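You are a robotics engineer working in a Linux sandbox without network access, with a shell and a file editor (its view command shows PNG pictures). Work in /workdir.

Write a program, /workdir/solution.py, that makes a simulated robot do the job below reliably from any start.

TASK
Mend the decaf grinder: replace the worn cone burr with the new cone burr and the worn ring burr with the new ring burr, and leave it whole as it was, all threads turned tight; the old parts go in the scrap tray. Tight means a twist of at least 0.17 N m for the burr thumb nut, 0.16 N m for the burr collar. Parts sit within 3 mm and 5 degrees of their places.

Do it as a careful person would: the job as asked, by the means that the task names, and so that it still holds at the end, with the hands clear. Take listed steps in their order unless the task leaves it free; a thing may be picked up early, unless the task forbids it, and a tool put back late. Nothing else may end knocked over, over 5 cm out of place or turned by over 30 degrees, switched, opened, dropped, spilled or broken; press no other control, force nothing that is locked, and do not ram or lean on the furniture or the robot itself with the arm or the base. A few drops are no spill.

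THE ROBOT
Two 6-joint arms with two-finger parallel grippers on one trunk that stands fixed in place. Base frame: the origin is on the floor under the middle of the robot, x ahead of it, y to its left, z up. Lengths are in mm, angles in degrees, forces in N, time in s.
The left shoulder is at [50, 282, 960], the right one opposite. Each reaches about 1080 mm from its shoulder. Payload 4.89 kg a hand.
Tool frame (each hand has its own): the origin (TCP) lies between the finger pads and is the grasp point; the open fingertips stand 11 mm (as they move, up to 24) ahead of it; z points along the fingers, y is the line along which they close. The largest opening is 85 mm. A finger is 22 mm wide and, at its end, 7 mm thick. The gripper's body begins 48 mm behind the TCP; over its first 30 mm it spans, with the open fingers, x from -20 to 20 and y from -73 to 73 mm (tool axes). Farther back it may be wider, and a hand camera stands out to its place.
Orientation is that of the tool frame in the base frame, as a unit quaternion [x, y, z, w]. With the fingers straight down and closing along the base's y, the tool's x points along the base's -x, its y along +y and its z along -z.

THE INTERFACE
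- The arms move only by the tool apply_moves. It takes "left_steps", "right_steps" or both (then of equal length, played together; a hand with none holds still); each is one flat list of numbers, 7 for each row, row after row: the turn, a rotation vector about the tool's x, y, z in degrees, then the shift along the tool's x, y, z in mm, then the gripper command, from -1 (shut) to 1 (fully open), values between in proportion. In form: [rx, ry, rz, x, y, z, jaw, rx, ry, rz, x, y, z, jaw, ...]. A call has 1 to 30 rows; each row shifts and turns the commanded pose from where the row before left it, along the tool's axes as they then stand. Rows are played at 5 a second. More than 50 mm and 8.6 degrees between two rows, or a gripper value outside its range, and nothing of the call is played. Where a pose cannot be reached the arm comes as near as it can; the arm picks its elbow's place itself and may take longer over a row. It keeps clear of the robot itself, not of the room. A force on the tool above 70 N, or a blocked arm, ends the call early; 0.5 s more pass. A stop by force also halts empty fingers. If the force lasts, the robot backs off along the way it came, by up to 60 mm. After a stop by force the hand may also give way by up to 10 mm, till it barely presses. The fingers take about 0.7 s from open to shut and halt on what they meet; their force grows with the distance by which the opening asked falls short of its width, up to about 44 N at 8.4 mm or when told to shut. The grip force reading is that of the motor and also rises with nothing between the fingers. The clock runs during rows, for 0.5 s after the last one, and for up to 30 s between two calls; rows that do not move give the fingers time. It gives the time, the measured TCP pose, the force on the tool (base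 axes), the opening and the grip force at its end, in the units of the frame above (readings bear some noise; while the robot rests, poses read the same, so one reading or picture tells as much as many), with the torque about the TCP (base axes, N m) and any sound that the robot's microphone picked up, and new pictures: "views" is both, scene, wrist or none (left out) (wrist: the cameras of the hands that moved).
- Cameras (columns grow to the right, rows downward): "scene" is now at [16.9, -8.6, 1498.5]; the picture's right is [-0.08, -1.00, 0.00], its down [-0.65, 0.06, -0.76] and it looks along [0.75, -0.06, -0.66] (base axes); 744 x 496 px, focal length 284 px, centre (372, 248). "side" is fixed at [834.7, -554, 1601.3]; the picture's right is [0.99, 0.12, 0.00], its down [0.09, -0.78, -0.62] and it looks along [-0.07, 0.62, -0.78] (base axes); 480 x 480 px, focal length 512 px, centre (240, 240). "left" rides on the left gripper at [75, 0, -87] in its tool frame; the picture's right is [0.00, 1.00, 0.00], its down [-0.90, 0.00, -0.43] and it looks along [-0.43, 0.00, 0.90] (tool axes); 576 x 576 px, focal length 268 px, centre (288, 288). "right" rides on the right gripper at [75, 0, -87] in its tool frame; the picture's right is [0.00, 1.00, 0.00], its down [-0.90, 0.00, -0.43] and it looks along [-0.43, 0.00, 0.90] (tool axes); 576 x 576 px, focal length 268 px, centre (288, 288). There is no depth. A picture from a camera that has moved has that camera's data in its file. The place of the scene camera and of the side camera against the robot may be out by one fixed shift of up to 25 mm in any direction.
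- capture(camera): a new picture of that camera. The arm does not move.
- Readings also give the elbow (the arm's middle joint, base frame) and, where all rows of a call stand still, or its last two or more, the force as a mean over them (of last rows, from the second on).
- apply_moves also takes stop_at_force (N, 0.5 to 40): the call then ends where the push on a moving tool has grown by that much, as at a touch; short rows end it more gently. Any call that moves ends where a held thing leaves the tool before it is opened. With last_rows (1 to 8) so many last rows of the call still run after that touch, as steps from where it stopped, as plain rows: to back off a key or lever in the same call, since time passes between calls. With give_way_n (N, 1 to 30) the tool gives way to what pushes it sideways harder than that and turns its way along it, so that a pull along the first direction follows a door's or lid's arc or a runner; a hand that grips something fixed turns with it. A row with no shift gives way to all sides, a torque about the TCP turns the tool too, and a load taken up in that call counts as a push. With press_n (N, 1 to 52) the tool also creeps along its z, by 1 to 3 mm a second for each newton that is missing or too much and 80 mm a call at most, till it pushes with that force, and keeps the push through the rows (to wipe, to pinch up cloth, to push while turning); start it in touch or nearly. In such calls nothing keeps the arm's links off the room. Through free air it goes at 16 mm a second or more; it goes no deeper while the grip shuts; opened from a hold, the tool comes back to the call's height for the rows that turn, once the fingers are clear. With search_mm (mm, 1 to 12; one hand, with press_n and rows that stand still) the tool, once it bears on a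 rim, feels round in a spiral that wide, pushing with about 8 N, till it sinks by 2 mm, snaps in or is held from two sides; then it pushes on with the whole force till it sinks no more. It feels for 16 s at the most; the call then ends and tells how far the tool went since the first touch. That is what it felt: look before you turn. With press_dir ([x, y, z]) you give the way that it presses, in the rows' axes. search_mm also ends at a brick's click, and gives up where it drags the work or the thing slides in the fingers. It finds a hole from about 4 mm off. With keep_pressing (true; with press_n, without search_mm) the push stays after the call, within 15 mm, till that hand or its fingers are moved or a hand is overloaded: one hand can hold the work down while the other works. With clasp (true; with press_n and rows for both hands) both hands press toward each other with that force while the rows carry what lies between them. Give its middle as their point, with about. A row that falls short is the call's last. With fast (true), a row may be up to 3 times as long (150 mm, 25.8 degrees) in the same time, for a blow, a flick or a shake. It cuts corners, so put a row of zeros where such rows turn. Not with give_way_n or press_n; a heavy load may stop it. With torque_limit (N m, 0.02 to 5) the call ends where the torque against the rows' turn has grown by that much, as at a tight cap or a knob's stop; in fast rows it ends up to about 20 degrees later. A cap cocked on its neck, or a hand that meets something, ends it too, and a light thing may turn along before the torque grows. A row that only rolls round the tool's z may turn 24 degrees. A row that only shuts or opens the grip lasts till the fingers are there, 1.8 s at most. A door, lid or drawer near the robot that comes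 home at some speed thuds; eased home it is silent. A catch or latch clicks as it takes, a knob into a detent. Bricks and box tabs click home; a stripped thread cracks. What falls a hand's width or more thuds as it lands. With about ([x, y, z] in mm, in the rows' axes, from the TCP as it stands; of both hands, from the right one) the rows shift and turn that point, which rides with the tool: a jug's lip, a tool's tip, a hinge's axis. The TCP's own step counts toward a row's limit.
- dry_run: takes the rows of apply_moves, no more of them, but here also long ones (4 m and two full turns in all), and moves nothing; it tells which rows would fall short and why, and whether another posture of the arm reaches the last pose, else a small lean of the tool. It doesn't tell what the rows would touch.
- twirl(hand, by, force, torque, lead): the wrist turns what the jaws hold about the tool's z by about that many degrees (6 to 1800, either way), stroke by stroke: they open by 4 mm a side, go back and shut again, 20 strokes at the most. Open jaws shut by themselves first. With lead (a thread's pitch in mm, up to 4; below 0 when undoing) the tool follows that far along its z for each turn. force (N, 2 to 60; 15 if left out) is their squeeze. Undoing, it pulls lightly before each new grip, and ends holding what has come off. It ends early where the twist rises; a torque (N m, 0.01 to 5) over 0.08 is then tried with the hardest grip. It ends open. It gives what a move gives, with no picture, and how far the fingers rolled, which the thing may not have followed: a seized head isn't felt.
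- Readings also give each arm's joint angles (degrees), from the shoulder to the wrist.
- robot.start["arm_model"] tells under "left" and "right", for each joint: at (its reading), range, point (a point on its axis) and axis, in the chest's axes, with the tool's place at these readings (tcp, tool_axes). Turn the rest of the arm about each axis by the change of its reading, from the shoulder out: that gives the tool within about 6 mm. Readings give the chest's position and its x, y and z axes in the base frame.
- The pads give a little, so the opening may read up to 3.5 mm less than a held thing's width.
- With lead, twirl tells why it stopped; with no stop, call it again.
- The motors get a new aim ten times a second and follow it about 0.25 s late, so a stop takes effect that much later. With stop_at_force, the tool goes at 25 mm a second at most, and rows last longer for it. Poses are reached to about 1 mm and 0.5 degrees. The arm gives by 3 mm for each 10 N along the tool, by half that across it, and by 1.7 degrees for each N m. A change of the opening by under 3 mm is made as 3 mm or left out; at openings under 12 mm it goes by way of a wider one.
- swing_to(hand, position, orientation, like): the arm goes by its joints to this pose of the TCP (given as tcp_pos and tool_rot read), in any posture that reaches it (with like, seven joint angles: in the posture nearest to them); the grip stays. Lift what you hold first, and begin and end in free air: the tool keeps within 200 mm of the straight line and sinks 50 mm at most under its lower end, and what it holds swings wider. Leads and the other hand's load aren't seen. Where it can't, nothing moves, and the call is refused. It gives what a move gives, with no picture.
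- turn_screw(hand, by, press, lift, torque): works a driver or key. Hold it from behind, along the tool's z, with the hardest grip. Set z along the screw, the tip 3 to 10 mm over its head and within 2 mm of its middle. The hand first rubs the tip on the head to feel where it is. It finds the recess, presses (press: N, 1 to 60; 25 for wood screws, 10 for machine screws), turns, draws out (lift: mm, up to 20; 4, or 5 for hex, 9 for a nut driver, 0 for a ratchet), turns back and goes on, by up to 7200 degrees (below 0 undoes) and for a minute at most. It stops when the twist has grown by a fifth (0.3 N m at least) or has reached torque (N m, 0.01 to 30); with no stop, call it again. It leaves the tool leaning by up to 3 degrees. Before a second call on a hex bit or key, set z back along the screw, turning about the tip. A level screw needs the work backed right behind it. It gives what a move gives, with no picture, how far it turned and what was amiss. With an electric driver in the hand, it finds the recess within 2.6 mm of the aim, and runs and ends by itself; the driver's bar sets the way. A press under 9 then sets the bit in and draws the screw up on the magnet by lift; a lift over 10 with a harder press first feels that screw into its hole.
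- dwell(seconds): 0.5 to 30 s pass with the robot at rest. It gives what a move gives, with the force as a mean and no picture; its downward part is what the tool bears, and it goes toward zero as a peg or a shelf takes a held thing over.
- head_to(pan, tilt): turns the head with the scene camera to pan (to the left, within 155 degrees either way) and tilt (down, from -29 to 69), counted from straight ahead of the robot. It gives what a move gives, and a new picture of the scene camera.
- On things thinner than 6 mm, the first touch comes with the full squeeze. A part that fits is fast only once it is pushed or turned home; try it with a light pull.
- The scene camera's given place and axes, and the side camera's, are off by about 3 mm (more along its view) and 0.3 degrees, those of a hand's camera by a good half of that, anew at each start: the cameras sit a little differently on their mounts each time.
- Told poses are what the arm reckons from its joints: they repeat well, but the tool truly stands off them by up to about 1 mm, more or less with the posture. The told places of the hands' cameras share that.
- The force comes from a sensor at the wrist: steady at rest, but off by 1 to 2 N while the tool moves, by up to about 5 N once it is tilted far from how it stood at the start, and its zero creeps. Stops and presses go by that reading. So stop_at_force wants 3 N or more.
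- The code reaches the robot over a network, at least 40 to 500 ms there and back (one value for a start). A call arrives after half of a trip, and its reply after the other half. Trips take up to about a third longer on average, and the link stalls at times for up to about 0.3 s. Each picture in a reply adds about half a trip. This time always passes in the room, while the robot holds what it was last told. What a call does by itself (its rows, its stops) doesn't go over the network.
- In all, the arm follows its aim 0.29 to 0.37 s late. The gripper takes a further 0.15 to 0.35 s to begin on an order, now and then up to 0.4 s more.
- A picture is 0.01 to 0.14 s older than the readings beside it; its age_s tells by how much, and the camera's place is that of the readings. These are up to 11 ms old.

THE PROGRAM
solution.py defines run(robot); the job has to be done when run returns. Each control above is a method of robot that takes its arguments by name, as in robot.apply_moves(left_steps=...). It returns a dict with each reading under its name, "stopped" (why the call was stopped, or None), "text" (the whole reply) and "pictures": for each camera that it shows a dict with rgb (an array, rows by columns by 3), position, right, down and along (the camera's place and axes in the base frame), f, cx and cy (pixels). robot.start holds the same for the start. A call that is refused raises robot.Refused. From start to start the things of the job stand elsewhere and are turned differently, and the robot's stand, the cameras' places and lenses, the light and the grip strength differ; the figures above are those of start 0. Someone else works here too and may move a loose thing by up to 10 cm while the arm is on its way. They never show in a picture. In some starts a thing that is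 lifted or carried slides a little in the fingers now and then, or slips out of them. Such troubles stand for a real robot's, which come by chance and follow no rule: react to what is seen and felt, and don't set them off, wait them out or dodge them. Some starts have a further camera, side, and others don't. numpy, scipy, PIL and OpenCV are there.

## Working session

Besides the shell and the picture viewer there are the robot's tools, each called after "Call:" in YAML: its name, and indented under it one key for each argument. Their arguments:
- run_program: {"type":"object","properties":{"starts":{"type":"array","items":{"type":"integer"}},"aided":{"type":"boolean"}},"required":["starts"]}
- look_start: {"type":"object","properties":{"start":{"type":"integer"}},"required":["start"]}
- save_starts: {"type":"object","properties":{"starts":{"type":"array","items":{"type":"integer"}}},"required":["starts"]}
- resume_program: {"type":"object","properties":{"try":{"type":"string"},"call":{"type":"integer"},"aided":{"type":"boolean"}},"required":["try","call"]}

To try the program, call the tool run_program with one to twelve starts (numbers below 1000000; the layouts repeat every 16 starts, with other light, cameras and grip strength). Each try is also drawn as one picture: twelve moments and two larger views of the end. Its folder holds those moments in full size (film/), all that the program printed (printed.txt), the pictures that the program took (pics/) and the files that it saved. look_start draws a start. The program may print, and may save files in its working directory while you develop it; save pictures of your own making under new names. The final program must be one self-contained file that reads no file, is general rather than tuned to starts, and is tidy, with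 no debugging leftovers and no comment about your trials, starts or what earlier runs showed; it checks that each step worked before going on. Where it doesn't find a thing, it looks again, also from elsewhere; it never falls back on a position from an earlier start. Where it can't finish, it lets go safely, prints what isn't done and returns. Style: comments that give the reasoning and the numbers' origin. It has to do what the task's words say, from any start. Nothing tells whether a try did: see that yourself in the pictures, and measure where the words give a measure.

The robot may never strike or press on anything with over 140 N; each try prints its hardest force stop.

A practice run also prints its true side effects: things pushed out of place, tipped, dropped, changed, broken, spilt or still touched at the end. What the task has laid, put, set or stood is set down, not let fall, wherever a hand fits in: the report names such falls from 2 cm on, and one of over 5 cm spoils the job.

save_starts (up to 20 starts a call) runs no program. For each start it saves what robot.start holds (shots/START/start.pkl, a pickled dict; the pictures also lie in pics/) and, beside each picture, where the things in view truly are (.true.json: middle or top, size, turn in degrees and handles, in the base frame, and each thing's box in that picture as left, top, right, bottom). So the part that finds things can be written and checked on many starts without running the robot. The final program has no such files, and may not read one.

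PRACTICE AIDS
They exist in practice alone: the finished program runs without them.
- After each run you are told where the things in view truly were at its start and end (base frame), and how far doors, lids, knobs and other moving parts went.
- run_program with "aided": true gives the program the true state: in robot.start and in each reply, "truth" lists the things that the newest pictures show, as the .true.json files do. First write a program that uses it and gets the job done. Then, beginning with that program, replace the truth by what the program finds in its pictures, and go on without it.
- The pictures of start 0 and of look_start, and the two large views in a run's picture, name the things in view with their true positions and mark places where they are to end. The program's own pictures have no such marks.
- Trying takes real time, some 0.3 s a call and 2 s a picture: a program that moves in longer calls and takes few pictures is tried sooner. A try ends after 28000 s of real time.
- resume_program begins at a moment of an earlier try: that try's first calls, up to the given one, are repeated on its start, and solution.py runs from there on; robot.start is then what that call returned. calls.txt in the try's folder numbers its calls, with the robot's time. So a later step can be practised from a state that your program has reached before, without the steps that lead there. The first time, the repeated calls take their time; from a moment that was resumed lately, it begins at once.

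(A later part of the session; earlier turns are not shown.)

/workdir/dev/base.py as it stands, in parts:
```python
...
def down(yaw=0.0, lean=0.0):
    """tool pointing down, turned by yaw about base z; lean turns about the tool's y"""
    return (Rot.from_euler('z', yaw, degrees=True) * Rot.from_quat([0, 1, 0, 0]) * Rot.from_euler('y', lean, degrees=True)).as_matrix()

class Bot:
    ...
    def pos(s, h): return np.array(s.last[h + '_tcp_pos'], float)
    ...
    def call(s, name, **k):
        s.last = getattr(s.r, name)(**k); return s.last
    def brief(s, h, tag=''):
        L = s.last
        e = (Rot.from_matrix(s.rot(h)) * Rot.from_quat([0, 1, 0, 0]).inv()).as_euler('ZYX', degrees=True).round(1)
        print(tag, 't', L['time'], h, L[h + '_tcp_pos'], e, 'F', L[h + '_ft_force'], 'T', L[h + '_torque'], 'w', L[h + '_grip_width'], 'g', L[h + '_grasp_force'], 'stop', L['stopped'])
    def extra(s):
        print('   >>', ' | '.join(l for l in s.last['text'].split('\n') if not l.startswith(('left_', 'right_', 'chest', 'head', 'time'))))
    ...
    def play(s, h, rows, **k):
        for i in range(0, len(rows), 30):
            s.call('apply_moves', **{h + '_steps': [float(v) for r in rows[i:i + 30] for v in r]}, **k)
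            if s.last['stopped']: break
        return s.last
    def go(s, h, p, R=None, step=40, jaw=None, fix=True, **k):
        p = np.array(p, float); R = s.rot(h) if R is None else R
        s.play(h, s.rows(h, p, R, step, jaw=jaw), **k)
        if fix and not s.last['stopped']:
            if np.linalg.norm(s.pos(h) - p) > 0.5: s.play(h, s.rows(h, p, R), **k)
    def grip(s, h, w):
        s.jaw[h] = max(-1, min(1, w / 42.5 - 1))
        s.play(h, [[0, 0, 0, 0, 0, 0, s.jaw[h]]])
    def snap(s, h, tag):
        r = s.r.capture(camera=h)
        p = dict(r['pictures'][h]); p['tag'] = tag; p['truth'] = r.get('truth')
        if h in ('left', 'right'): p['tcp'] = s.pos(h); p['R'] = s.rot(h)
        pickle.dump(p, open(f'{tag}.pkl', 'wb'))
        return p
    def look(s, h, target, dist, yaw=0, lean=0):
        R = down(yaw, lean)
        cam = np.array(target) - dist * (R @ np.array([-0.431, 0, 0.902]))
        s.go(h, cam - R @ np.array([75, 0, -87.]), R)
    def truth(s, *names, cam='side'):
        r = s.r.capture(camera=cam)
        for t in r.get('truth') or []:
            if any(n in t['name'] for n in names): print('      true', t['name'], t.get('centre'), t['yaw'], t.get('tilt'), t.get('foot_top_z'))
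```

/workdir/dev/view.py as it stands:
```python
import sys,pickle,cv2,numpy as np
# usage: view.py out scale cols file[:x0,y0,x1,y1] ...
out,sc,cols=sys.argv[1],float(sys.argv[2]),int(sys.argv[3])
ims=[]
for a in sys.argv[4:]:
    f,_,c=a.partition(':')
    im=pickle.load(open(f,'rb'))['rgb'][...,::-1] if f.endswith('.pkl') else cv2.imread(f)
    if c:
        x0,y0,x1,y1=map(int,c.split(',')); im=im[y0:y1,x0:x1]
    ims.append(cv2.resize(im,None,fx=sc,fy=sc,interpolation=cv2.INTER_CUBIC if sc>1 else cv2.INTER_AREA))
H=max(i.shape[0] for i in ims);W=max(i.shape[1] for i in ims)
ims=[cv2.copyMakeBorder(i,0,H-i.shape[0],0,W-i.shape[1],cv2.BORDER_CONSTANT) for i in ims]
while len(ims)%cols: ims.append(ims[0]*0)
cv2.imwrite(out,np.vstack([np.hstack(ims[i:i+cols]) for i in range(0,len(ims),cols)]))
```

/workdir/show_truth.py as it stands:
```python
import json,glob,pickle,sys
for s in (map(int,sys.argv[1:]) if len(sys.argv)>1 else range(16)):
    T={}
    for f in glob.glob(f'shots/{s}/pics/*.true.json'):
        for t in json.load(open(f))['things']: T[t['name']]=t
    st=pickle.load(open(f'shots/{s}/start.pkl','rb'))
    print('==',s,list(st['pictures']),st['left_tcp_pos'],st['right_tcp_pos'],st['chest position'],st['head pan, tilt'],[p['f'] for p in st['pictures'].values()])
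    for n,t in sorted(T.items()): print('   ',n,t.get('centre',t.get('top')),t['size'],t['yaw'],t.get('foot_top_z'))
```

Call:
resume_program:
  try: "004_start0"
  call: 43
  aided: true

```text
start 0: the program ran to its end; ended at 471 s after 51 calls; force stops 0; side effects: burr nut is still touched; picture: runs/005_start0/film.png
truly, at the start (base frame, mm): grinder motor unit middle [838.0, -68.0, 829.0], turned -52.0 degrees; new cone burr middle [714.0, 13.0, 785.0], turned -160.0 degrees; new ring burr middle [783.0, 110.0, 784.0], turned 129.0 degrees; burr thumb nut middle [845.0, -63.0, 881.0], turned -52.0 degrees; burr collar middle [845.0, -63.0, 869.0], turned -52.0 degrees; worn ring burr middle [845.0, -63.0, 860.0], turned -52.0 degrees; burr scrap top [797.0, -240.0, 776.0], turned -89.0 degrees; scrap tray middle [797.0, -240.0, 784.0], turned -89.0 degrees
truly, at the end (base frame, mm): grinder motor unit middle [838.0, -68.0, 829.0], turned -52.0 degrees; new cone burr middle [714.0, 13.0, 785.0], turned -160.0 degrees; new ring burr middle [783.0, 110.0, 784.0], turned 129.0 degrees; burr thumb nut middle [845.0, -63.0, 894.0], turned 78.0 degrees; burr collar middle [735.0, 185.0, 791.0], turned -35.0 degrees; worn cone burr middle [845.0, -63.0, 861.0], turned -52.0 degrees; worn ring burr middle [797.0, -265.0, 788.0], turned -1.0 degrees; burr scrap top [797.0, -241.0, 776.0], turned -89.0 degrees; grinder service board middle [830.0, -35.0, 766.0], turned -89.0 degrees; scrap tray middle [797.0, -241.0, 784.0], turned -89.0 degrees; burr change leaflet middle [1076.0, 51.0, 903.0], turned -90.0 degrees
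      true worn ring burr [797.0, -265.0, 788.0] -1.0 0 [776.0, 800.0]
      true worn ring burr [797.0, -265.0, 788.0] -1.0 0 [776.0, 800.0]
 t 209.4 right [836.1, -70.2, 907.2] [ 37.8 -24.7   0.2] F [0.2, -0.7, 0.9] T [0.06, 0.06, 0.02] w 60.4 g 0.0 stop None
twirl t 256.1 right [844.5, -63.0, 901.3] [37.9 -0.   0.7] F [0.8, -0.4, -0.1] T [0.04, 0.1, -0.01] w 37.6 g 0.1 stop None
   >> fingers rolled: -360.0 | strokes: 4
      true burr thumb nut [845.0, -63.0, 883.0] -52.0 0 [875.0, 890.0]
      true worn cone burr [845.0, -63.0, 861.0] -52.0 0 [848.0, 874.0]
twirl t 295.7 right [845.0, -63.0, 902.4] [37.7  0.   1. ] F [0.1, 0.3, 0.5] T [-0.06, 0.0, 0.01] w 37.6 g 0.0 stop None
   >> fingers rolled: -360.0 | strokes: 4
      true burr thumb nut [845.0, -63.0, 884.0] -53.0 0 [876.0, 891.0]
      true worn cone burr [845.0, -63.0, 861.0] -52.0 0 [848.0, 874.0]
twirl t 335.8 right [845.1, -62.7, 903.4] [37.8 -0.   1.4] F [0.3, 0.0, 0.8] T [-0.02, 0.03, 0.0] w 37.6 g 0.0 stop None
   >> fingers rolled: -360.0 | strokes: 4
      true burr thumb nut [845.0, -63.0, 885.0] -53.0 0 [878.0, 893.0]
      true worn cone burr [845.0, -63.0, 861.0] -52.0 0 [848.0, 874.0]
twirl t 375.6 right [845.6, -62.8, 904.3] [37.9 -0.2  2. ] F [0.6, -0.3, 1.2] T [0.04, 0.05, 0.01] w 37.6 g 0.1 stop None
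   >> fingers rolled: -360.0 | strokes: 4
      true burr thumb nut [845.0, -63.0, 886.0] -53.0 0 [879.0, 894.0]
      true worn cone burr [845.0, -63.0, 861.0] -52.0 0 [848.0, 874.0]
twirl t 419.4 right [845.0, -62.8, 905.8] [37.7 -0.2  1.9] F [1.3, 0.0, 1.4] T [-0.03, 0.17, 0.01] w 37.6 g 0.1 stop None
   >> fingers rolled: -360.0 | strokes: 4
      true burr thumb nut [845.0, -63.0, 888.0] -52.0 0 [880.0, 895.0]
      true worn cone burr [845.0, -63.0, 861.0] -52.0 0 [848.0, 874.0]
twirl t 461.8 right [845.1, -62.8, 906.8] [37.6  0.1  1.5] F [0.0, -0.8, 0.5] T [0.1, -0.02, 0.0] w 37.6 g 0.1 stop None
   >> fingers rolled: -360.0 | strokes: 4
      true burr thumb nut [845.0, -63.0, 889.0] -52.0 0 [881.0, 896.0]
      true worn cone burr [845.0, -63.0, 861.0] -52.0 0 [848.0, 874.0]
twirl t 470.7 right [844.9, -63.0, 912.1] [167.5  -1.4  -0.9] F [0.8, -0.3, 0.1] T [0.02, 0.11, 0.0] w 25.1 g 43.7 stop it has come off its thread and is still held
   >> fingers rolled: -130.0 | strokes: 2 | stopped: it has come off its thread and is still held
      true burr thumb nut [845.0, -63.0, 894.0] 78.0 3 [886.0, 902.0]
      true worn cone burr [845.0, -63.0, 861.0] -52.0 0 [848.0, 874.0]
```

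```bash
cd /workdir; head -14 runs/005_start0/printed.txt; tail -2 runs/005_start0/calls.txt; cat > dev/e5.py <<'E'
def run(robot):
    b = Bot(robot)
    h='right'; b.jaw[h]=-1
    p=b.pos(h); b.go(h,p+[0,0,30],step=10); b.brief(h); b.truth('nut')
    b.go(h,[780,30,940],down(20)); b.snap(h,'nut_held')
    b.go(h,[780,30,830],down(20));
    b.go(h,[780,30,790],step=3,stop_at_force=4,fix=False); b.brief(h); b.truth('nut')
    b.grip(h,45); b.go(h,[780,30,940]); b.truth('nut')
    b.go(h,[845,-63,930],down(38)); b.snap(h,'s1')
    b.look(h,[845,-63,865],140,38,-25); b.brief(h); b.snap(h,'s2')
    b.go(h,[845,-63,930],down(38)); b.grip(h,34)
    b.go(h,[845,-63,889],down(38),step=10); b.snap(h,'s3')
    b.grip(h,8); b.brief(h,'grip'); b.snap(h,'s4')
    for i in range(4):
        b.play(h,[[0,0,0,0,0,-3,b.jaw[h]]]); b.brief(h,'lift')
    b.truth('worn cone','motor')
    b.go(h,[845,-63,945],step=10); b.brief(h); b.truth('worn cone')
    b.go(h,[797,-212,945],down(90)); b.go(h,[797,-212,835]); b.snap(h,'cone_tray')
    b.go(h,[797,-212,795],step=3,stop_at_force=4,fix=False); b.brief(h); b.truth('worn cone')
    b.grip(h,35); b.go(h,[797,-212,940]); b.truth('worn cone'); b.grip(h,85)
    for i,y in enumerate([38,-7,-52,-97,83,128]):
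        b.go(h,[845,-63,905],down(y)); b.brief(h); b.snap(h,f'h{i}')
    b.go(h,[845,-63,930],down(38))
    b.look(h,[845,-63,860],140,38,-25); b.brief(h); b.snap(h,'h6')
    b.look(h,[845,-63,860],140,-52,-25); b.brief(h); b.snap(h,'h7')
    b.go(h,[845,-63,930],down(0))
    b.go(h,[885,-63,905],down(0)); b.snap(h,'h8')
    b.go(h,[845,-63,930],down(0))
E
cat dev/base.py dev/e5.py > solution.py
```

```text
 t 184.3 right [844.7, -63.0, 883.2] [-52.1  -0.1  -0.1] F [1.0, 0.1, 1.7] T [-0.01, 0.13, 0.01] w 62.0 g 0.1 stop None
grip t 186.4 right [844.7, -63.0, 883.3] [-51.6  -0.1   0. ] F [0.6, 0.0, 1.5] T [0.01, 0.11, 0.01] w 45.9 g 35.1 stop None
lift t 187.4 right [844.5, -63.0, 885.7] [-51.6  -0.1   0. ] F [0.0, -0.7, 0.4] T [0.1, -0.02, -0.01] w 45.9 g 34.2 stop None
lift t 188.3 right [844.4, -63.1, 888.6] [-51.6  -0.1   0. ] F [-0.3, -0.8, -0.4] T [0.11, -0.05, -0.01] w 45.9 g 35.1 stop None
lift t 189.3 right [844.6, -63.2, 892.6] [-51.6  -0.1   0. ] F [-0.1, -0.8, 0.0] T [0.1, 0.0, -0.01] w 45.9 g 34.4 stop None
lift t 190.2 right [844.5, -63.3, 895.4] [-51.6  -0.1   0. ] F [0.5, -0.2, -0.1] T [0.03, 0.07, -0.02] w 45.9 g 34.6 stop None
      true grinder motor unit [838.0, -68.0, 829.0] -52.0 0 [772.0, 886.0]
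      true worn ring burr [844.0, -63.0, 872.0] -52.0 0 [860.0, 884.0]
 t 193.0 right [844.8, -62.7, 944.9] [-51.6  -0.1   0. ] F [0.7, -0.4, -0.7] T [0.06, 0.09, -0.02] w 45.9 g 34.6 stop None
      true worn ring burr [845.0, -62.0, 922.0] -52.0 0 [910.0, 934.0]
 t 200.8 right [797.2, -264.7, 811.4] [-0.2  0.2  0.3] F [0.7, -0.4, 1.7] T [0.03, 0.05, 0.02] w 45.9 g 34.5 stop stopped in row 9 (right hand): the force on the tool changed by as much as was asked; the commanded pose now lies on the row's line, as far along as the tool got
      true worn ring burr [797.0, -265.0, 788.0] -1.0 0 [776.0, 800.0]
      true worn ring burr [797.0, -265.0, 788.0] -1.0 0 [776.0, 800.0]
 t 209.4 right [836.1, -70.2, 907.2] [ 37.8 -24.7   0.2] F [0.2, -0.7, 0.9] T [0.06, 0.06, 0.02] w 60.4 g 0.0 stop None
93 470.7 s twirl
94 470.7 s capture
```

Call:
resume_program:
  try: "005_start0"
  call: 94
  aided: true

```text
start 0: the program ran to its end; ended at 554 s after 73 calls; force stops 0; side effects: none; picture: runs/006_start0/film.png
truly, at the start (base frame, mm): grinder motor unit middle [838.0, -68.0, 829.0], turned -52.0 degrees; new cone burr middle [714.0, 13.0, 785.0], turned -160.0 degrees; new ring burr middle [783.0, 110.0, 784.0], turned 129.0 degrees; burr thumb nut middle [845.0, -63.0, 881.0], turned -52.0 degrees; burr collar middle [845.0, -63.0, 869.0], turned -52.0 degrees; worn ring burr middle [845.0, -63.0, 860.0], turned -52.0 degrees; burr scrap top [797.0, -240.0, 776.0], turned -89.0 degrees; scrap tray middle [797.0, -240.0, 784.0], turned -89.0 degrees
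truly, at the end (base frame, mm): grinder motor unit middle [838.0, -68.0, 829.0], turned -52.0 degrees; new cone burr middle [714.0, 13.0, 785.0], turned -160.0 degrees; new ring burr middle [783.0, 110.0, 784.0], turned 129.0 degrees; burr thumb nut middle [781.0, 29.0, 779.0], turned -70.0 degrees; burr collar middle [735.0, 185.0, 791.0], turned -35.0 degrees; worn cone burr middle [798.0, -213.0, 789.0], turned 0.0 degrees; worn ring burr middle [797.0, -265.0, 788.0], turned -1.0 degrees; burr scrap top [797.0, -241.0, 776.0], turned -89.0 degrees; grinder service board middle [830.0, -35.0, 766.0], turned -89.0 degrees; scrap tray middle [797.0, -241.0, 784.0], turned -89.0 degrees; burr change leaflet middle [1076.0, 51.0, 903.0], turned -90.0 degrees
87.0]
      true burr thumb nut [781.0, 29.0, 779.0] -70.0 0 [772.0, 787.0]
 t 491.4 right [842.2, -65.2, 907.1] [ 37.9 -24.8  -0.1] F [0.6, -0.5, 0.8] T [0.04, 0.11, 0.06] w 44.9 g 0.0 stop None
grip t 499.4 right [845.5, -63.0, 889.5] [37.7  0.1  0. ] F [0.8, -0.4, 0.8] T [0.03, 0.11, 0.0] w 19.5 g 43.6 stop None
lift t 500.4 right [845.7, -62.7, 891.8] [37.7  0.   0. ] F [0.6, -0.2, 0.1] T [0.02, 0.07, -0.01] w 19.5 g 43.8 stop None
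lift t 501.4 right [845.7, -62.7, 895.0] [37.7  0.   0. ] F [0.8, -0.5, 0.5] T [0.08, 0.13, 0.01] w 19.5 g 44.3 stop None
lift t 502.3 right [845.5, -62.8, 897.5] [37.7  0.1  0. ] F [0.6, -0.1, 0.8] T [0.0, 0.08, 0.0] w 19.5 g 44.4 stop None
lift t 503.2 right [845.6, -62.8, 900.9] [37.7  0.1  0. ] F [1.5, 0.0, 0.1] T [-0.01, 0.19, -0.01] w 19.5 g 43.9 stop None
      true grinder motor unit [838.0, -68.0, 829.0] -52.0 0 [772.0, 886.0]
      true worn cone burr [845.0, -63.0, 872.0] -52.0 0 [859.0, 885.0]
 t 506.0 right [844.9, -63.4, 945.3] [37.7  0.1  0. ] F [0.9, -0.3, -0.1] T [0.03, 0.11, -0.01] w 19.5 g 43.5 stop None
      true worn cone burr [845.0, -64.0, 917.0] -52.0 0 [904.0, 930.0]
 t 513.8 right [797.7, -212.4, 817.6] [90.  -0.2  0. ] F [0.8, 0.6, 1.9] T [-0.11, 0.06, 0.03] w 19.5 g 43.7 stop stopped in row 9 (right hand): the force on the tool changed by as much as was asked; the commanded pose now lies on the row's line, as far along as the tool got
      true worn cone burr [798.0, -213.0, 789.0] 0.0 0 [776.0, 802.0]
      true worn cone burr [798.0, -213.0, 789.0] 0.0 0 [776.0, 802.0]
 t 522.7 right [845.2, -63.7, 904.6] [37.9  0.  -0.4] F [0.9, 0.1, 1.2] T [-0.03, 0.11, 0.0] w 85.1 g 0.2 stop None
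 t 524.8 right [844.9, -62.8, 905.4] [-6.8  0.   0.1] F [0.2, 0.2, 1.4] T [-0.04, 0.02, -0.01] w 85.1 g 0.1 stop None
 t 526.8 right [844.8, -62.8, 904.6] [-52.1   0.    0. ] F [1.1, -0.3, 1.6] T [0.04, 0.13, 0.0] w 85.1 g 0.1 stop None
 t 528.8 right [844.8, -62.8, 905.0] [-97.   0.   0.] F [0.8, -0.1, 0.6] T [0.0, 0.1, 0.0] w 85.1 g 0.0 stop None
 t 534.2 right [844.9, -62.9, 905.0] [82.9 -0.2  0.2] F [1.2, 0.0, 1.6] T [0.0, 0.15, 0.01] w 85.1 g 0.0 stop None
 t 537.2 right [844.9, -62.5, 904.5] [128.3   0.3  -0.4] F [1.5, -0.1, 0.5] T [0.01, 0.2, 0.01] w 85.1 g 0.1 stop None
 t 542.9 right [842.5, -65.2, 901.5] [ 38.2 -25.2   0.3] F [1.1, -0.5, 0.7] T [0.03, 0.17, 0.05] w 85.1 g 0.0 stop None
 t 547.1 right [842.8, -61.2, 901.6] [-52.2 -25.1   0.2] F [2.1, -0.2, 1.4] T [0.08, 0.33, -0.05] w 85.1 g 0.0 stop None
```

```bash
cd /workdir; R=runs/006_start0; python3 dev/view.py /tmp/a.png 2 3 $R/s2.pkl:188,190,388,390 $R/s4.pkl:188,240,388,440 $R/h0.pkl:188,210,388,410  $R/h2.pkl:188,210,388,410 $R/h6.pkl:188,190,388,390 $R/h7.pkl:188,190,388,390 $R/h8.pkl:188,130,388,330 $R/nut_held.pkl:188,260,388,460 $R/cone_tray.pkl:188,260,388,460
```

```text
(no output)
```

View /tmp/a.png

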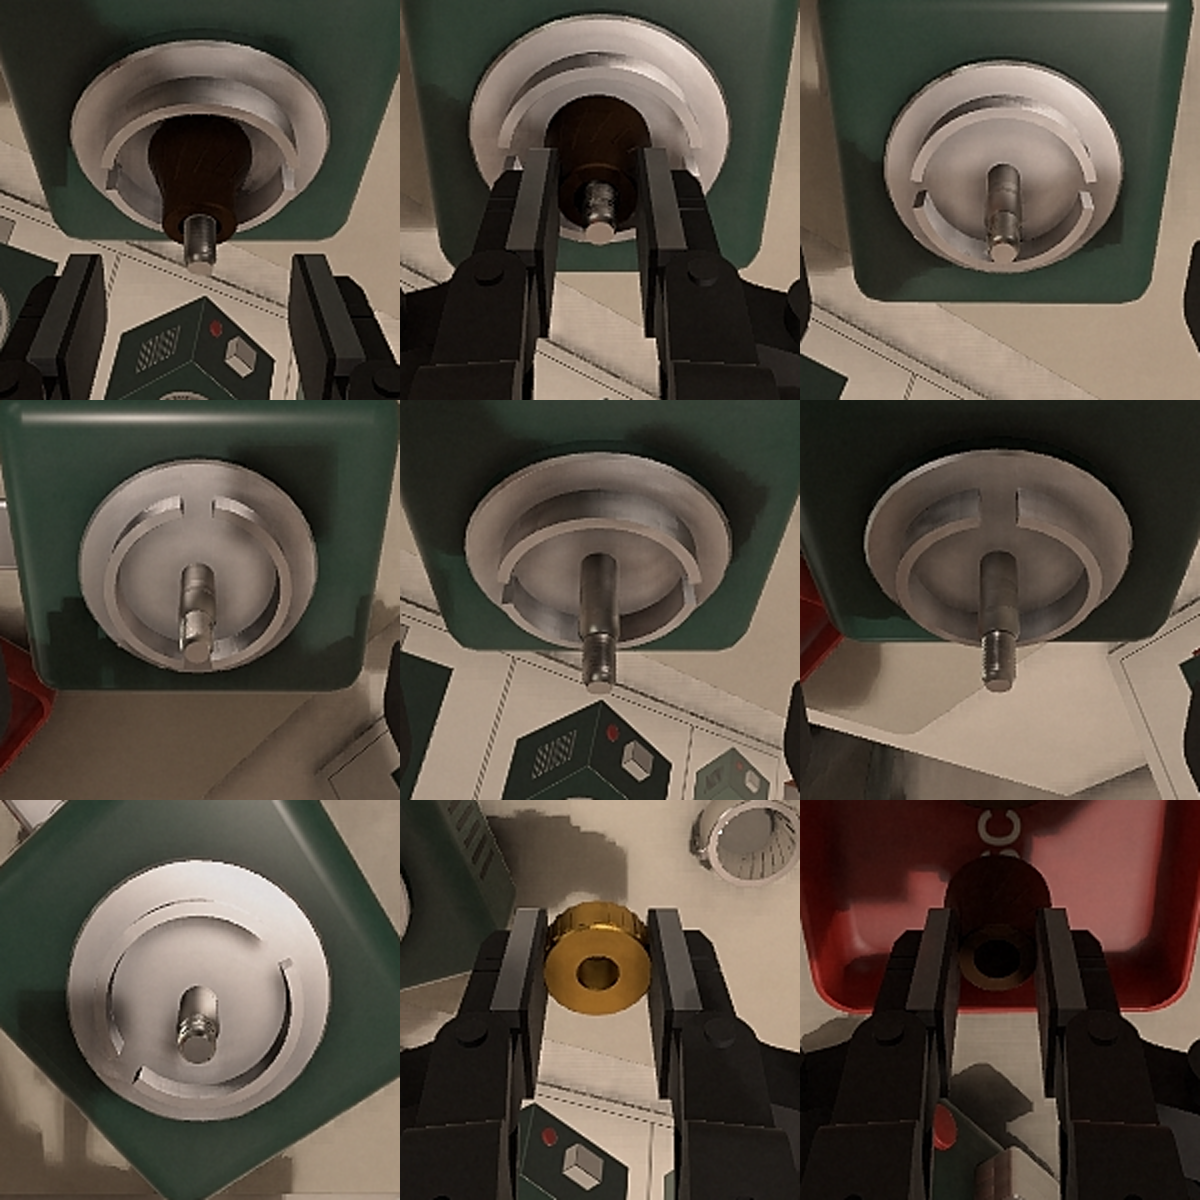

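```bash
cd /workdir
tail -2 runs/006_start0/calls.txt; cat > dev/e6.py <<'E'
def run(robot):
    b = Bot(robot)
    h='right'
    b.go(h,[714,13,930],down(0),jaw=0); b.go(h,[714,13,814.5],step=20); b.snap(h,'c1')
    b.grip(h,8); b.brief(h,'grip'); b.snap(h,'c2'); b.truth('new cone')
    b.go(h,[714,13,945]); b.snap(h,'c3')
    b.go(h,[845,-63,945]); b.go(h,[845,-63,932]); b.snap(h,'c4'); b.truth('new cone')
    b.go(h,[845,-63,885],step=2,stop_at_force=5,fix=False); b.brief(h,'insert'); b.extra(); b.truth('new cone')
    b.snap(h,'c5')
    b.grip(h,40); b.go(h,[845,-63,940]); b.truth('new cone'); b.snap(h,'c6')
    b.go(h,[781,29,940],down(0)); b.go(h,[781,29,799],step=20); b.snap(h,'n1')
    b.grip(h,15); b.brief(h,'grip'); b.snap(h,'n2'); b.truth('nut')
    b.go(h,[781,29,940]); b.go(h,[845,-63,940]); b.go(h,[845,-63,918]); b.snap(h,'n3'); b.truth('nut')
    b.go(h,[845,-63,900],step=1,stop_at_force=4,fix=False); b.brief(h,'insert'); b.extra(); b.truth('nut')
    b.play(h,[[0,0,0,0,0,0,b.jaw[h]]]*3,press_n=5); b.brief(h,'press'); b.extra(); b.truth('nut')
    for i in range(6):
        b.play(h,[[0,0,20,0,0,0,b.jaw[h]]]*2,press_n=5,torque_limit=0.15); b.brief(h,'turn'); b.truth('nut')
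        if b.last['stopped'] or i==3: break
    b.call('twirl',hand=h,by=360,force=25,lead=1.25,torque=0.25); b.brief(h,'twirl'); b.extra(); b.truth('nut')
E
cat dev/base.py dev/e6.py > solution.py
```

```text
166 552.8 s apply_moves
167 553.7 s apply_moves
```

Call:
resume_program:
  try: "006_start0"
  call: 167
  aided: true

```text
start 0: the program ran to its end; ended at 639 s after 53 calls; force stops 0; side effects: none; picture: runs/007_start0/film.png
truly, at the start (base frame, mm): grinder motor unit middle [838.0, -68.0, 829.0], turned -52.0 degrees; new cone burr middle [714.0, 13.0, 785.0], turned -160.0 degrees; new ring burr middle [783.0, 110.0, 784.0], turned 129.0 degrees; burr thumb nut middle [845.0, -63.0, 881.0], turned -52.0 degrees; burr collar middle [845.0, -63.0, 869.0], turned -52.0 degrees; worn ring burr middle [845.0, -63.0, 860.0], turned -52.0 degrees; burr scrap top [797.0, -240.0, 776.0], turned -89.0 degrees; scrap tray middle [797.0, -240.0, 784.0], turned -89.0 degrees
truly, at the end (base frame, mm): grinder motor unit middle [838.0, -68.0, 829.0], turned -52.0 degrees; new cone burr middle [845.0, -63.0, 861.0], turned -160.0 degrees; new ring burr middle [783.0, 110.0, 784.0], turned 129.0 degrees; burr thumb nut middle [845.0, -63.0, 887.0], turned 127.0 degrees; burr collar middle [735.0, 185.0, 791.0], turned -35.0 degrees; worn cone burr middle [798.0, -213.0, 789.0], turned 0.0 degrees; worn ring burr middle [797.0, -265.0, 788.0], turned -1.0 degrees; burr scrap top [797.0, -241.0, 776.0], turned -89.0 degrees; grinder service board middle [830.0, -35.0, 766.0], turned -89.0 degrees; scrap tray middle [797.0, -241.0, 784.0], turned -89.0 degrees; burr change leaflet middle [1076.0, 51.0, 903.0], turned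 -90.0 degrees
out the tool's z of: [160.0, -190.0] | stopped in row 24 (right hand): the force on the tool changed by as much as was asked; the commanded pose now lies on the row's line, as far along as the tool got
      true new cone burr [845.0, -63.0, 861.0] -160.0 0 [848.0, 874.0]
      true new cone burr [845.0, -63.0, 861.0] -160.0 0 [848.0, 874.0]
grip t 584.0 right [781.1, 29.1, 798.6] [-0.2  0.   0.1] F [1.1, 0.1, 0.9] T [-0.04, 0.15, 0.02] w 24.4 g 35.4 stop None
      true burr thumb nut [781.0, 29.0, 780.0] -70.0 1 [772.0, 787.0]
      true burr thumb nut [844.0, -63.0, 899.0] -70.0 1 [891.0, 906.0]
insert t 593.0 right [845.1, -62.7, 908.1] [-0.2  0.   0.1] F [0.9, -0.4, 1.5] T [0.07, 0.12, 0.01] w 24.4 g 35.1 stop stopped in row 12 (right hand): the force on the tool changed by as much as was asked; the commanded pose now lies on the row's line, as far along as the tool got
   >> right joints allow a turn about the tool's z of: [160.0, -190.0] | stopped in row 12 (right hand): the force on the tool changed by as much as was asked; the commanded pose now lies on the row's line, as far along as the tool got
      true burr thumb nut [845.0, -63.0, 889.0] -72.0 0 [881.0, 896.0]
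press t 594.4 right [845.1, -62.7, 908.1] [-0.2  0.   0.1] F [0.6, -0.4, 5.0] T [0.02, 0.14, 0.02] w 24.4 g 43.5 stop None
   >> right joints allow a turn about the tool's z of: [160.0, -190.0]
      true burr thumb nut [845.0, -63.0, 889.0] -72.0 0 [881.0, 896.0]
turn t 595.8 right [845.0, -62.9, 908.0] [-40.1  -0.   -0.1] F [1.1, -0.4, 3.8] T [0.06, 0.16, 0.05] w 24.4 g 43.4 stop None
      true burr thumb nut [845.0, -63.0, 889.0] -112.0 0 [881.0, 896.0]
turn t 597.1 right [844.8, -63.1, 907.8] [-80.2   0.   -0.2] F [0.5, -0.1, 3.6] T [-0.02, 0.13, 0.04] w 24.4 g 42.9 stop None
      true burr thumb nut [845.0, -63.0, 889.0] -152.0 0 [881.0, 896.0]
turn t 598.3 right [844.7, -62.7, 907.9] [-120.1    0.     0. ] F [1.6, -0.1, 4.4] T [0.03, 0.14, 0.05] w 24.4 g 43.3 stop None
      true burr thumb nut [845.0, -63.0, 889.0] 168.0 0 [881.0, 896.0]
turn t 599.5 right [844.6, -62.6, 907.7] [-1.596e+02 -1.000e-01 -1.000e-01] F [-1.1, 1.8, 4.0] T [0.04, 0.19, 0.04] w 24.4 g 43.4 stop None
      true burr thumb nut [845.0, -63.0, 888.0] 129.0 0 [881.0, 896.0]
twirl t 639.1 right [845.0, -62.6, 906.5] [20.3 -0.4  0.1] F [0.6, -0.6, 0.6] T [0.09, 0.07, -0.01] w 37.3 g 0.0 stop None
   >> fingers rolled: 360.0 | strokes: 4
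      true burr thumb nut [845.0, -63.0, 887.0] 127.0 0 [880.0, 895.0]
```

```bash
cd /workdir; head -5 runs/007_start0/printed.txt | cut -c1-200; tail -1 runs/007_start0/calls.txt; cat > dev/e7.py <<'E'
def run(robot):
    b = Bot(robot)
    h='right'
    b.call('twirl',hand=h,by=1800,force=25,lead=1.25,torque=0.25); b.brief(h,'twirl'); b.extra(); b.truth('nut')
    if not b.last['stopped']:
        b.call('twirl',hand=h,by=720,force=25,lead=1.25,torque=0.25); b.brief(h,'twirl'); b.extra(); b.truth('nut')
    b.jaw[h]=b.last['right_grip_width']/42.5-1
    b.go(h,b.pos(h),down(60)); b.grip(h,0); b.brief(h,'grip')
    for i in range(12):
        b.play(h,[[0,0,1.5,0,0,0,-1]]); b.brief(h,'turn')
        if abs(b.last['right_torque'][2])>0.25: break
    b.truth('nut','motor')
    b.grip(h,45); b.brief(h); b.go(h,[845,-63,940],down(39))
    b.go(h,[783,110,940],down(39),jaw=0.6); b.go(h,[783,110,805],step=20); b.snap(h,'r1')
    b.grip(h,36); b.brief(h,'grip'); b.snap(h,'r2'); b.truth('new ring')
    b.go(h,[783,110,940]); b.go(h,[845,-63,940],down(38)); b.snap(h,'r3'); b.go(h,[845,-63,897],step=10); b.snap(h,'r4'); b.truth('new ring')
    b.go(h,[845,-63,875],step=1.5,stop_at_force=5,fix=False); b.brief(h,'insert'); b.truth('new ring'); b.snap(h,'r5')
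E
cat dev/base.py dev/e7.py > solution.py
```

```text
grip t 561.4 right [713.7, 13.2, 814.8] [-0.2 -0.3 -0.2] F [1.3, -0.5, 1.5] T [0.08, 0.15, 0.02] w 19.5 g 42.9 stop None
      true new cone burr [714.0, 13.0, 785.0] -160.0 1 [772.0, 798.0]
      true new cone burr [845.0, -64.0, 902.0] -160.0 1 [889.0, 915.0]
insert t 574.0 right [845.1, -62.7, 890.4] [-0.2 -0.5  0. ] F [0.4, 0.5, 1.1] T [0.08, 0.09, 0.02] w 19.5 g 43.3 stop stopped in row 24 (right hand): the force on the tool changed by as much as was as
   >> right joints allow a turn about the tool's z of: [160.0, -190.0] | stopped in row 24 (right hand): the force on the tool changed by as much as was asked; the commanded pose now lies on the row's
220 639.1 s capture
```

Call:
resume_program:
  try: "007_start0"
  call: 220
  aided: true

```text
start 0: the program ran to its end; ended at 802 s after 37 calls; force stops 0; side effects: burr ring is still touched; picture: runs/008_start0/film.png
truly, at the start (base frame, mm): grinder motor unit middle [838.0, -68.0, 829.0], turned -52.0 degrees; new cone burr middle [714.0, 13.0, 785.0], turned -160.0 degrees; new ring burr middle [783.0, 110.0, 784.0], turned 129.0 degrees; burr thumb nut middle [845.0, -63.0, 881.0], turned -52.0 degrees; burr collar middle [845.0, -63.0, 869.0], turned -52.0 degrees; worn ring burr middle [845.0, -63.0, 860.0], turned -52.0 degrees; burr scrap top [797.0, -240.0, 776.0], turned -89.0 degrees; scrap tray middle [797.0, -240.0, 784.0], turned -89.0 degrees
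truly, at the end (base frame, mm): grinder motor unit middle [838.0, -68.0, 829.0], turned -52.0 degrees; new cone burr middle [845.0, -63.0, 861.0], turned -160.0 degrees; new ring burr middle [845.0, -63.0, 860.0], turned 128.0 degrees; burr thumb nut middle [845.0, -63.0, 881.0], turned -86.0 degrees; burr collar middle [735.0, 185.0, 791.0], turned -35.0 degrees; worn cone burr middle [798.0, -213.0, 789.0], turned 0.0 degrees; worn ring burr middle [797.0, -265.0, 788.0], turned -1.0 degrees; burr scrap top [797.0, -241.0, 776.0], turned -89.0 degrees; grinder service board middle [830.0, -35.0, 766.0], turned -89.0 degrees; scrap tray middle [797.0, -241.0, 784.0], turned -89.0 degrees; burr change leaflet middle [1076.0, 51.0, 903.0], turned -90.0 degrees
00e-01] F [1.0, -0.3, 0.2] T [0.02, 0.12, 0.01] w 36.0 g 0.0 stop None
   >> fingers rolled: 1060.0 | strokes: 7
      true burr thumb nut [845.0, -63.0, 883.0] 146.0 0 [876.0, 891.0]
twirl t 770.0 right [844.4, -62.8, 902.5] [49.  -0.6 -0.6] F [1.0, -0.1, 0.5] T [0.0, 0.12, 0.0] w 36.3 g 0.1 stop the twist at the wrist rose to the torque asked for
   >> fingers rolled: 585.0 | strokes: 6 | stopped: the twist at the wrist rose to the torque asked for
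      true burr thumb nut [845.0, -63.0, 881.0] -85.0 0 [874.0, 889.0]
grip t 772.8 right [844.6, -62.8, 902.9] [60.   0.4 -0.2] F [1.2, -0.1, 0.8] T [-0.11, 0.08, -0.02] w 24.8 g 43.5 stop None
turn t 773.7 right [844.6, -62.8, 902.9] [58.7  0.4 -0.2] F [1.0, 0.1, 0.5] T [-0.02, 0.07, 0.14] w 24.8 g 44.2 stop None
turn t 774.6 right [844.6, -62.8, 902.9] [57.4  0.3 -0.2] F [1.0, 0.5, 0.6] T [-0.08, 0.1, 0.12] w 24.8 g 43.5 stop None
turn t 775.6 right [844.6, -62.8, 902.9] [55.7  0.3 -0.1] F [1.0, 0.9, 0.5] T [-0.15, 0.13, 0.08] w 24.8 g 44.1 stop None
turn t 776.5 right [844.6, -62.8, 902.9] [54.3  0.3 -0.1] F [0.0, 0.5, 0.5] T [-0.09, -0.09, 0.02] w 24.4 g 43.4 stop None
turn t 777.4 right [844.6, -62.9, 902.9] [52.8  0.3 -0.1] F [-0.1, -0.2, 0.1] T [0.04, -0.02, 0.08] w 24.4 g 43.8 stop None
turn t 778.4 right [844.6, -62.9, 902.9] [51.2  0.3 -0.1] F [0.3, -0.3, 0.2] T [0.02, 0.04, 0.18] w 24.4 g 43.5 stop None
turn t 779.3 right [844.6, -62.9, 902.9] [50.1  0.3 -0.1] F [1.4, 0.1, 0.1] T [-0.03, 0.17, 0.24] w 24.1 g 44.0 stop None
turn t 780.2 right [844.6, -62.8, 902.9] [48.5  0.3 -0.1] F [1.5, -0.4, 0.4] T [0.09, 0.2, 0.3] w 24.1 g 43.7 stop None
      true grinder motor unit [838.0, -68.0, 829.0] -52.0 0 [772.0, 886.0]
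      true burr thumb nut [845.0, -63.0, 881.0] -85.0 0 [874.0, 889.0]
 t 781.7 right [844.6, -62.9, 902.9] [48.1  0.3 -0.1] F [1.4, -0.5, 0.3] T [0.06, 0.19, 0.0] w 45.2 g 0.1 stop None
grip t 790.0 right [783.2, 110.6, 805.2] [38.9  0.1  0.1] F [0.5, -0.7, 0.8] T [0.1, 0.08, 0.01] w 52.5 g 43.5 stop None
      true new ring burr [783.0, 110.0, 784.0] 129.0 0 [772.0, 796.0]
      true new ring burr [845.0, -63.0, 876.0] 128.0 0 [863.0, 888.0]
insert t 801.6 right [845.2, -63.1, 881.2] [38.  -0.1 -0. ] F [1.1, -0.2, 1.1] T [0.07, 0.15, 0.0] w 52.5 g 43.8 stop stopped in row 14 (right hand): the force on the tool changed by as much as was asked; the commanded pose now lies on the row's line, as far along as the tool got
      true new ring burr [845.0, -63.0, 860.0] 128.0 0 [848.0, 872.0]
```

```bash
cd /workdir; head -3 runs/008_start0/printed.txt | cut -c1-200; tail -1 runs/008_start0/calls.txt; cat > dev/e8.py <<'E'
def run(robot):
    b = Bot(robot)
    h='right'
    b.grip(h,65); b.go(h,[845,-63,940]); b.truth('new ring'); b.snap(h,'a1')
    b.go(h,[735,185,940],down(0),jaw=1); b.go(h,[735,185,801],step=20); b.snap(h,'k1')
    b.grip(h,45); b.brief(h,'grip'); b.snap(h,'k2'); b.truth('collar')
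    b.go(h,[735,185,935]); b.go(h,[845,-63,935],down(0)); b.snap(h,'k3'); b.go(h,[845,-63,905],step=10); b.truth('collar')
    b.go(h,[845,-63,875],step=1.5,stop_at_force=4,fix=False); b.brief(h,'insert'); b.truth('collar'); b.snap(h,'k4')
    b.play(h,[[0,0,0,0,0,0,b.jaw[h]]]*3,press_n=5); b.brief(h,'press'); b.truth('collar')
    for i in range(2):
        b.play(h,[[0,0,20,0,0,0,b.jaw[h]]]*4,press_n=5,torque_limit=0.15); b.brief(h,'turn'); b.truth('collar')
        if b.last['stopped']: break
    for i in range(3):
        b.call('twirl',hand=h,by=1800,force=25,lead=2,torque=0.25); b.brief(h,'twirl'); b.extra(); b.truth('collar')
        if b.last['stopped']: break
    b.jaw[h]=b.last['right_grip_width']/42.5-1
    b.go(h,b.pos(h),down(60)); b.grip(h,0); b.brief(h,'grip')
    for i in range(12):
        b.play(h,[[0,0,1,0,0,0,-1]]); b.brief(h,'turn')
        if abs(b.last['right_torque'][2])>0.3: break
    b.truth('collar','motor')
    for i in range(14):
        b.play(h,[[0,0,-1,0,0,0,-1]]); print(b.last['right_torque'][2],end=' ')
    b.truth('collar','motor')
E
cat dev/base.py dev/e8.py > solution.py
```

```text
twirl t 708.3 right [845.0, -62.3, 903.7] [-1.396e+02  1.000e-01  7.000e-01] F [1.0, -0.3, 0.2] T [0.02, 0.12, 0.01] w 36.0 g 0.0 stop None
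   >> fingers rolled: 1060.0 | strokes: 7
      true burr thumb nut [845.0, -63.0, 883.0] 146.0 0 [876.0, 891.0]
257 801.7 s capture
```

Call:
resume_program:
  try: "008_start0"
  call: 257
  aided: true

```text
start 0: the program ran to its end; ended at 937 s after 52 calls; force stops 0; side effects: burr collar is still touched; picture: runs/009_start0/film.png
truly, at the start (base frame, mm): grinder motor unit middle [838.0, -68.0, 829.0], turned -52.0 degrees; new cone burr middle [714.0, 13.0, 785.0], turned -160.0 degrees; new ring burr middle [783.0, 110.0, 784.0], turned 129.0 degrees; burr thumb nut middle [845.0, -63.0, 881.0], turned -52.0 degrees; burr collar middle [845.0, -63.0, 869.0], turned -52.0 degrees; worn ring burr middle [845.0, -63.0, 860.0], turned -52.0 degrees; burr scrap top [797.0, -240.0, 776.0], turned -89.0 degrees; scrap tray middle [797.0, -240.0, 784.0], turned -89.0 degrees
truly, at the end (base frame, mm): grinder motor unit middle [838.0, -68.0, 829.0], turned -52.0 degrees; new cone burr middle [845.0, -63.0, 861.0], turned -160.0 degrees; new ring burr middle [845.0, -63.0, 860.0], turned 128.0 degrees; burr thumb nut middle [845.0, -63.0, 881.0], turned -85.0 degrees; burr collar middle [845.0, -63.0, 869.0], turned -20.0 degrees; worn cone burr middle [798.0, -213.0, 789.0], turned 0.0 degrees; worn ring burr middle [797.0, -265.0, 788.0], turned -1.0 degrees; burr scrap top [797.0, -241.0, 776.0], turned -89.0 degrees; grinder service board middle [830.0, -35.0, 766.0], turned -89.0 degrees; scrap tray middle [797.0, -241.0, 784.0], turned -89.0 degrees; burr change leaflet middle [1076.0, 51.0, 903.0], turned -90.0 degrees
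      true new ring burr [845.0, -63.0, 860.0] 128.0 0 [848.0, 872.0]
grip t 812.9 right [735.3, 185.3, 800.9] [ 2.5 -0.3  0.1] F [0.9, 0.3, 1.0] T [-0.11, 0.08, 0.01] w 59.1 g 44.3 stop None
      true burr collar [735.0, 185.0, 791.0] -35.0 0 [772.0, 810.0]
      true burr collar [845.0, -63.0, 896.0] -37.0 1 [876.0, 915.0]
insert t 823.9 right [845.0, -62.7, 885.2] [ 0.1  0.2 -0.2] F [0.6, 0.0, 1.5] T [0.04, 0.06, 0.02] w 59.1 g 43.5 stop stopped in row 16 (right hand): the force on the tool changed by as much as was asked; the commanded pose now lies on the row's line, as far along as the tool got
      true burr collar [845.0, -63.0, 875.0] -37.0 0 [856.0, 894.0]
press t 825.4 right [845.0, -62.7, 885.2] [ 0.1  0.2 -0.2] F [0.3, -0.4, 5.3] T [0.05, 0.11, 0.02] w 59.1 g 43.8 stop None
      true burr collar [845.0, -63.0, 875.0] -37.0 0 [856.0, 894.0]
turn t 827.0 right [844.7, -63.1, 884.7] [-79.9  -0.1  -0.2] F [0.8, -0.3, 3.8] T [0.02, 0.13, 0.05] w 59.1 g 43.8 stop None
      true burr collar [845.0, -63.0, 875.0] -117.0 0 [856.0, 894.0]
turn t 828.6 right [844.6, -62.8, 884.4] [-159.6   -0.2   -0.3] F [-2.0, -0.1, 4.0] T [-0.03, 0.18, 0.06] w 59.1 g 43.7 stop None
      true burr collar [845.0, -63.0, 874.0] 164.0 0 [855.0, 893.0]
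twirl t 894.8 right [844.3, -63.2, 881.7] [-139.6   -0.6    0.3] F [1.0, -0.6, 0.2] T [0.07, 0.12, 0.0] w 73.3 g 0.0 stop None
   >> fingers rolled: 880.0 | strokes: 6
      true burr collar [845.0, -63.0, 869.0] 4.0 0 [850.0, 888.0]
twirl t 919.8 right [844.5, -63.7, 882.5] [63.8  0.8  0.4] F [0.6, 0.1, 1.0] T [-0.04, 0.06, 0.0] w 73.6 g 0.0 stop the twist at the wrist rose to the torque asked for
   >> fingers rolled: 27.0 | strokes: 2 | stopped: the twist at the wrist rose to the torque asked for
      true burr collar [845.0, -63.0, 869.0] -32.0 0 [850.0, 888.0]
grip t 922.8 right [844.4, -63.7, 882.8] [60.   0.1  0.2] F [1.0, -0.2, 1.4] T [0.01, 0.12, 0.0] w 60.1 g 43.2 stop None
turn t 923.8 right [844.4, -63.7, 882.8] [59.6  0.1  0.2] F [1.1, -0.6, 1.5] T [0.03, 0.12, 0.31] w 60.1 g 43.4 stop None
      true grinder motor unit [838.0, -68.0, 829.0] -52.0 0 [772.0, 886.0]
      true burr collar [845.0, -63.0, 869.0] -33.0 0 [850.0, 888.0]
-0.21 -0.3 -0.3 -0.29 -0.28 -0.26 -0.27 -0.23 -0.23 -0.21 -0.2 -0.2 -0.17 -0.18       true grinder motor unit [838.0, -68.0, 829.0] -52.0 0 [772.0, 886.0]
      true burr collar [845.0, -63.0, 869.0] -20.0 0 [850.0, 888.0]
```

```bash
cd /workdir
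python3 - <<'E'
import pickle,numpy as np,cv2
ims=[]
for s in range(8):
    st=pickle.load(open(f'shots/{s}/start.pkl','rb'))
    for h in ('left','right'):
        im=st['pictures'][h]['rgb'].astype(float)
        im=(255*(im/255)**0.6).astype(np.uint8)
        ims.append(cv2.resize(np.hstack([im[310:380,160:210],im[310:380,366:416]]),None,fx=3,fy=3,interpolation=cv2.INTER_CUBIC))
m=np.vstack([np.hstack(ims[i*4:i*4+4]) for i in range(4)])
cv2.imwrite('/tmp/a.png',m[...,::-1])
E
```

```text
(no output)
```

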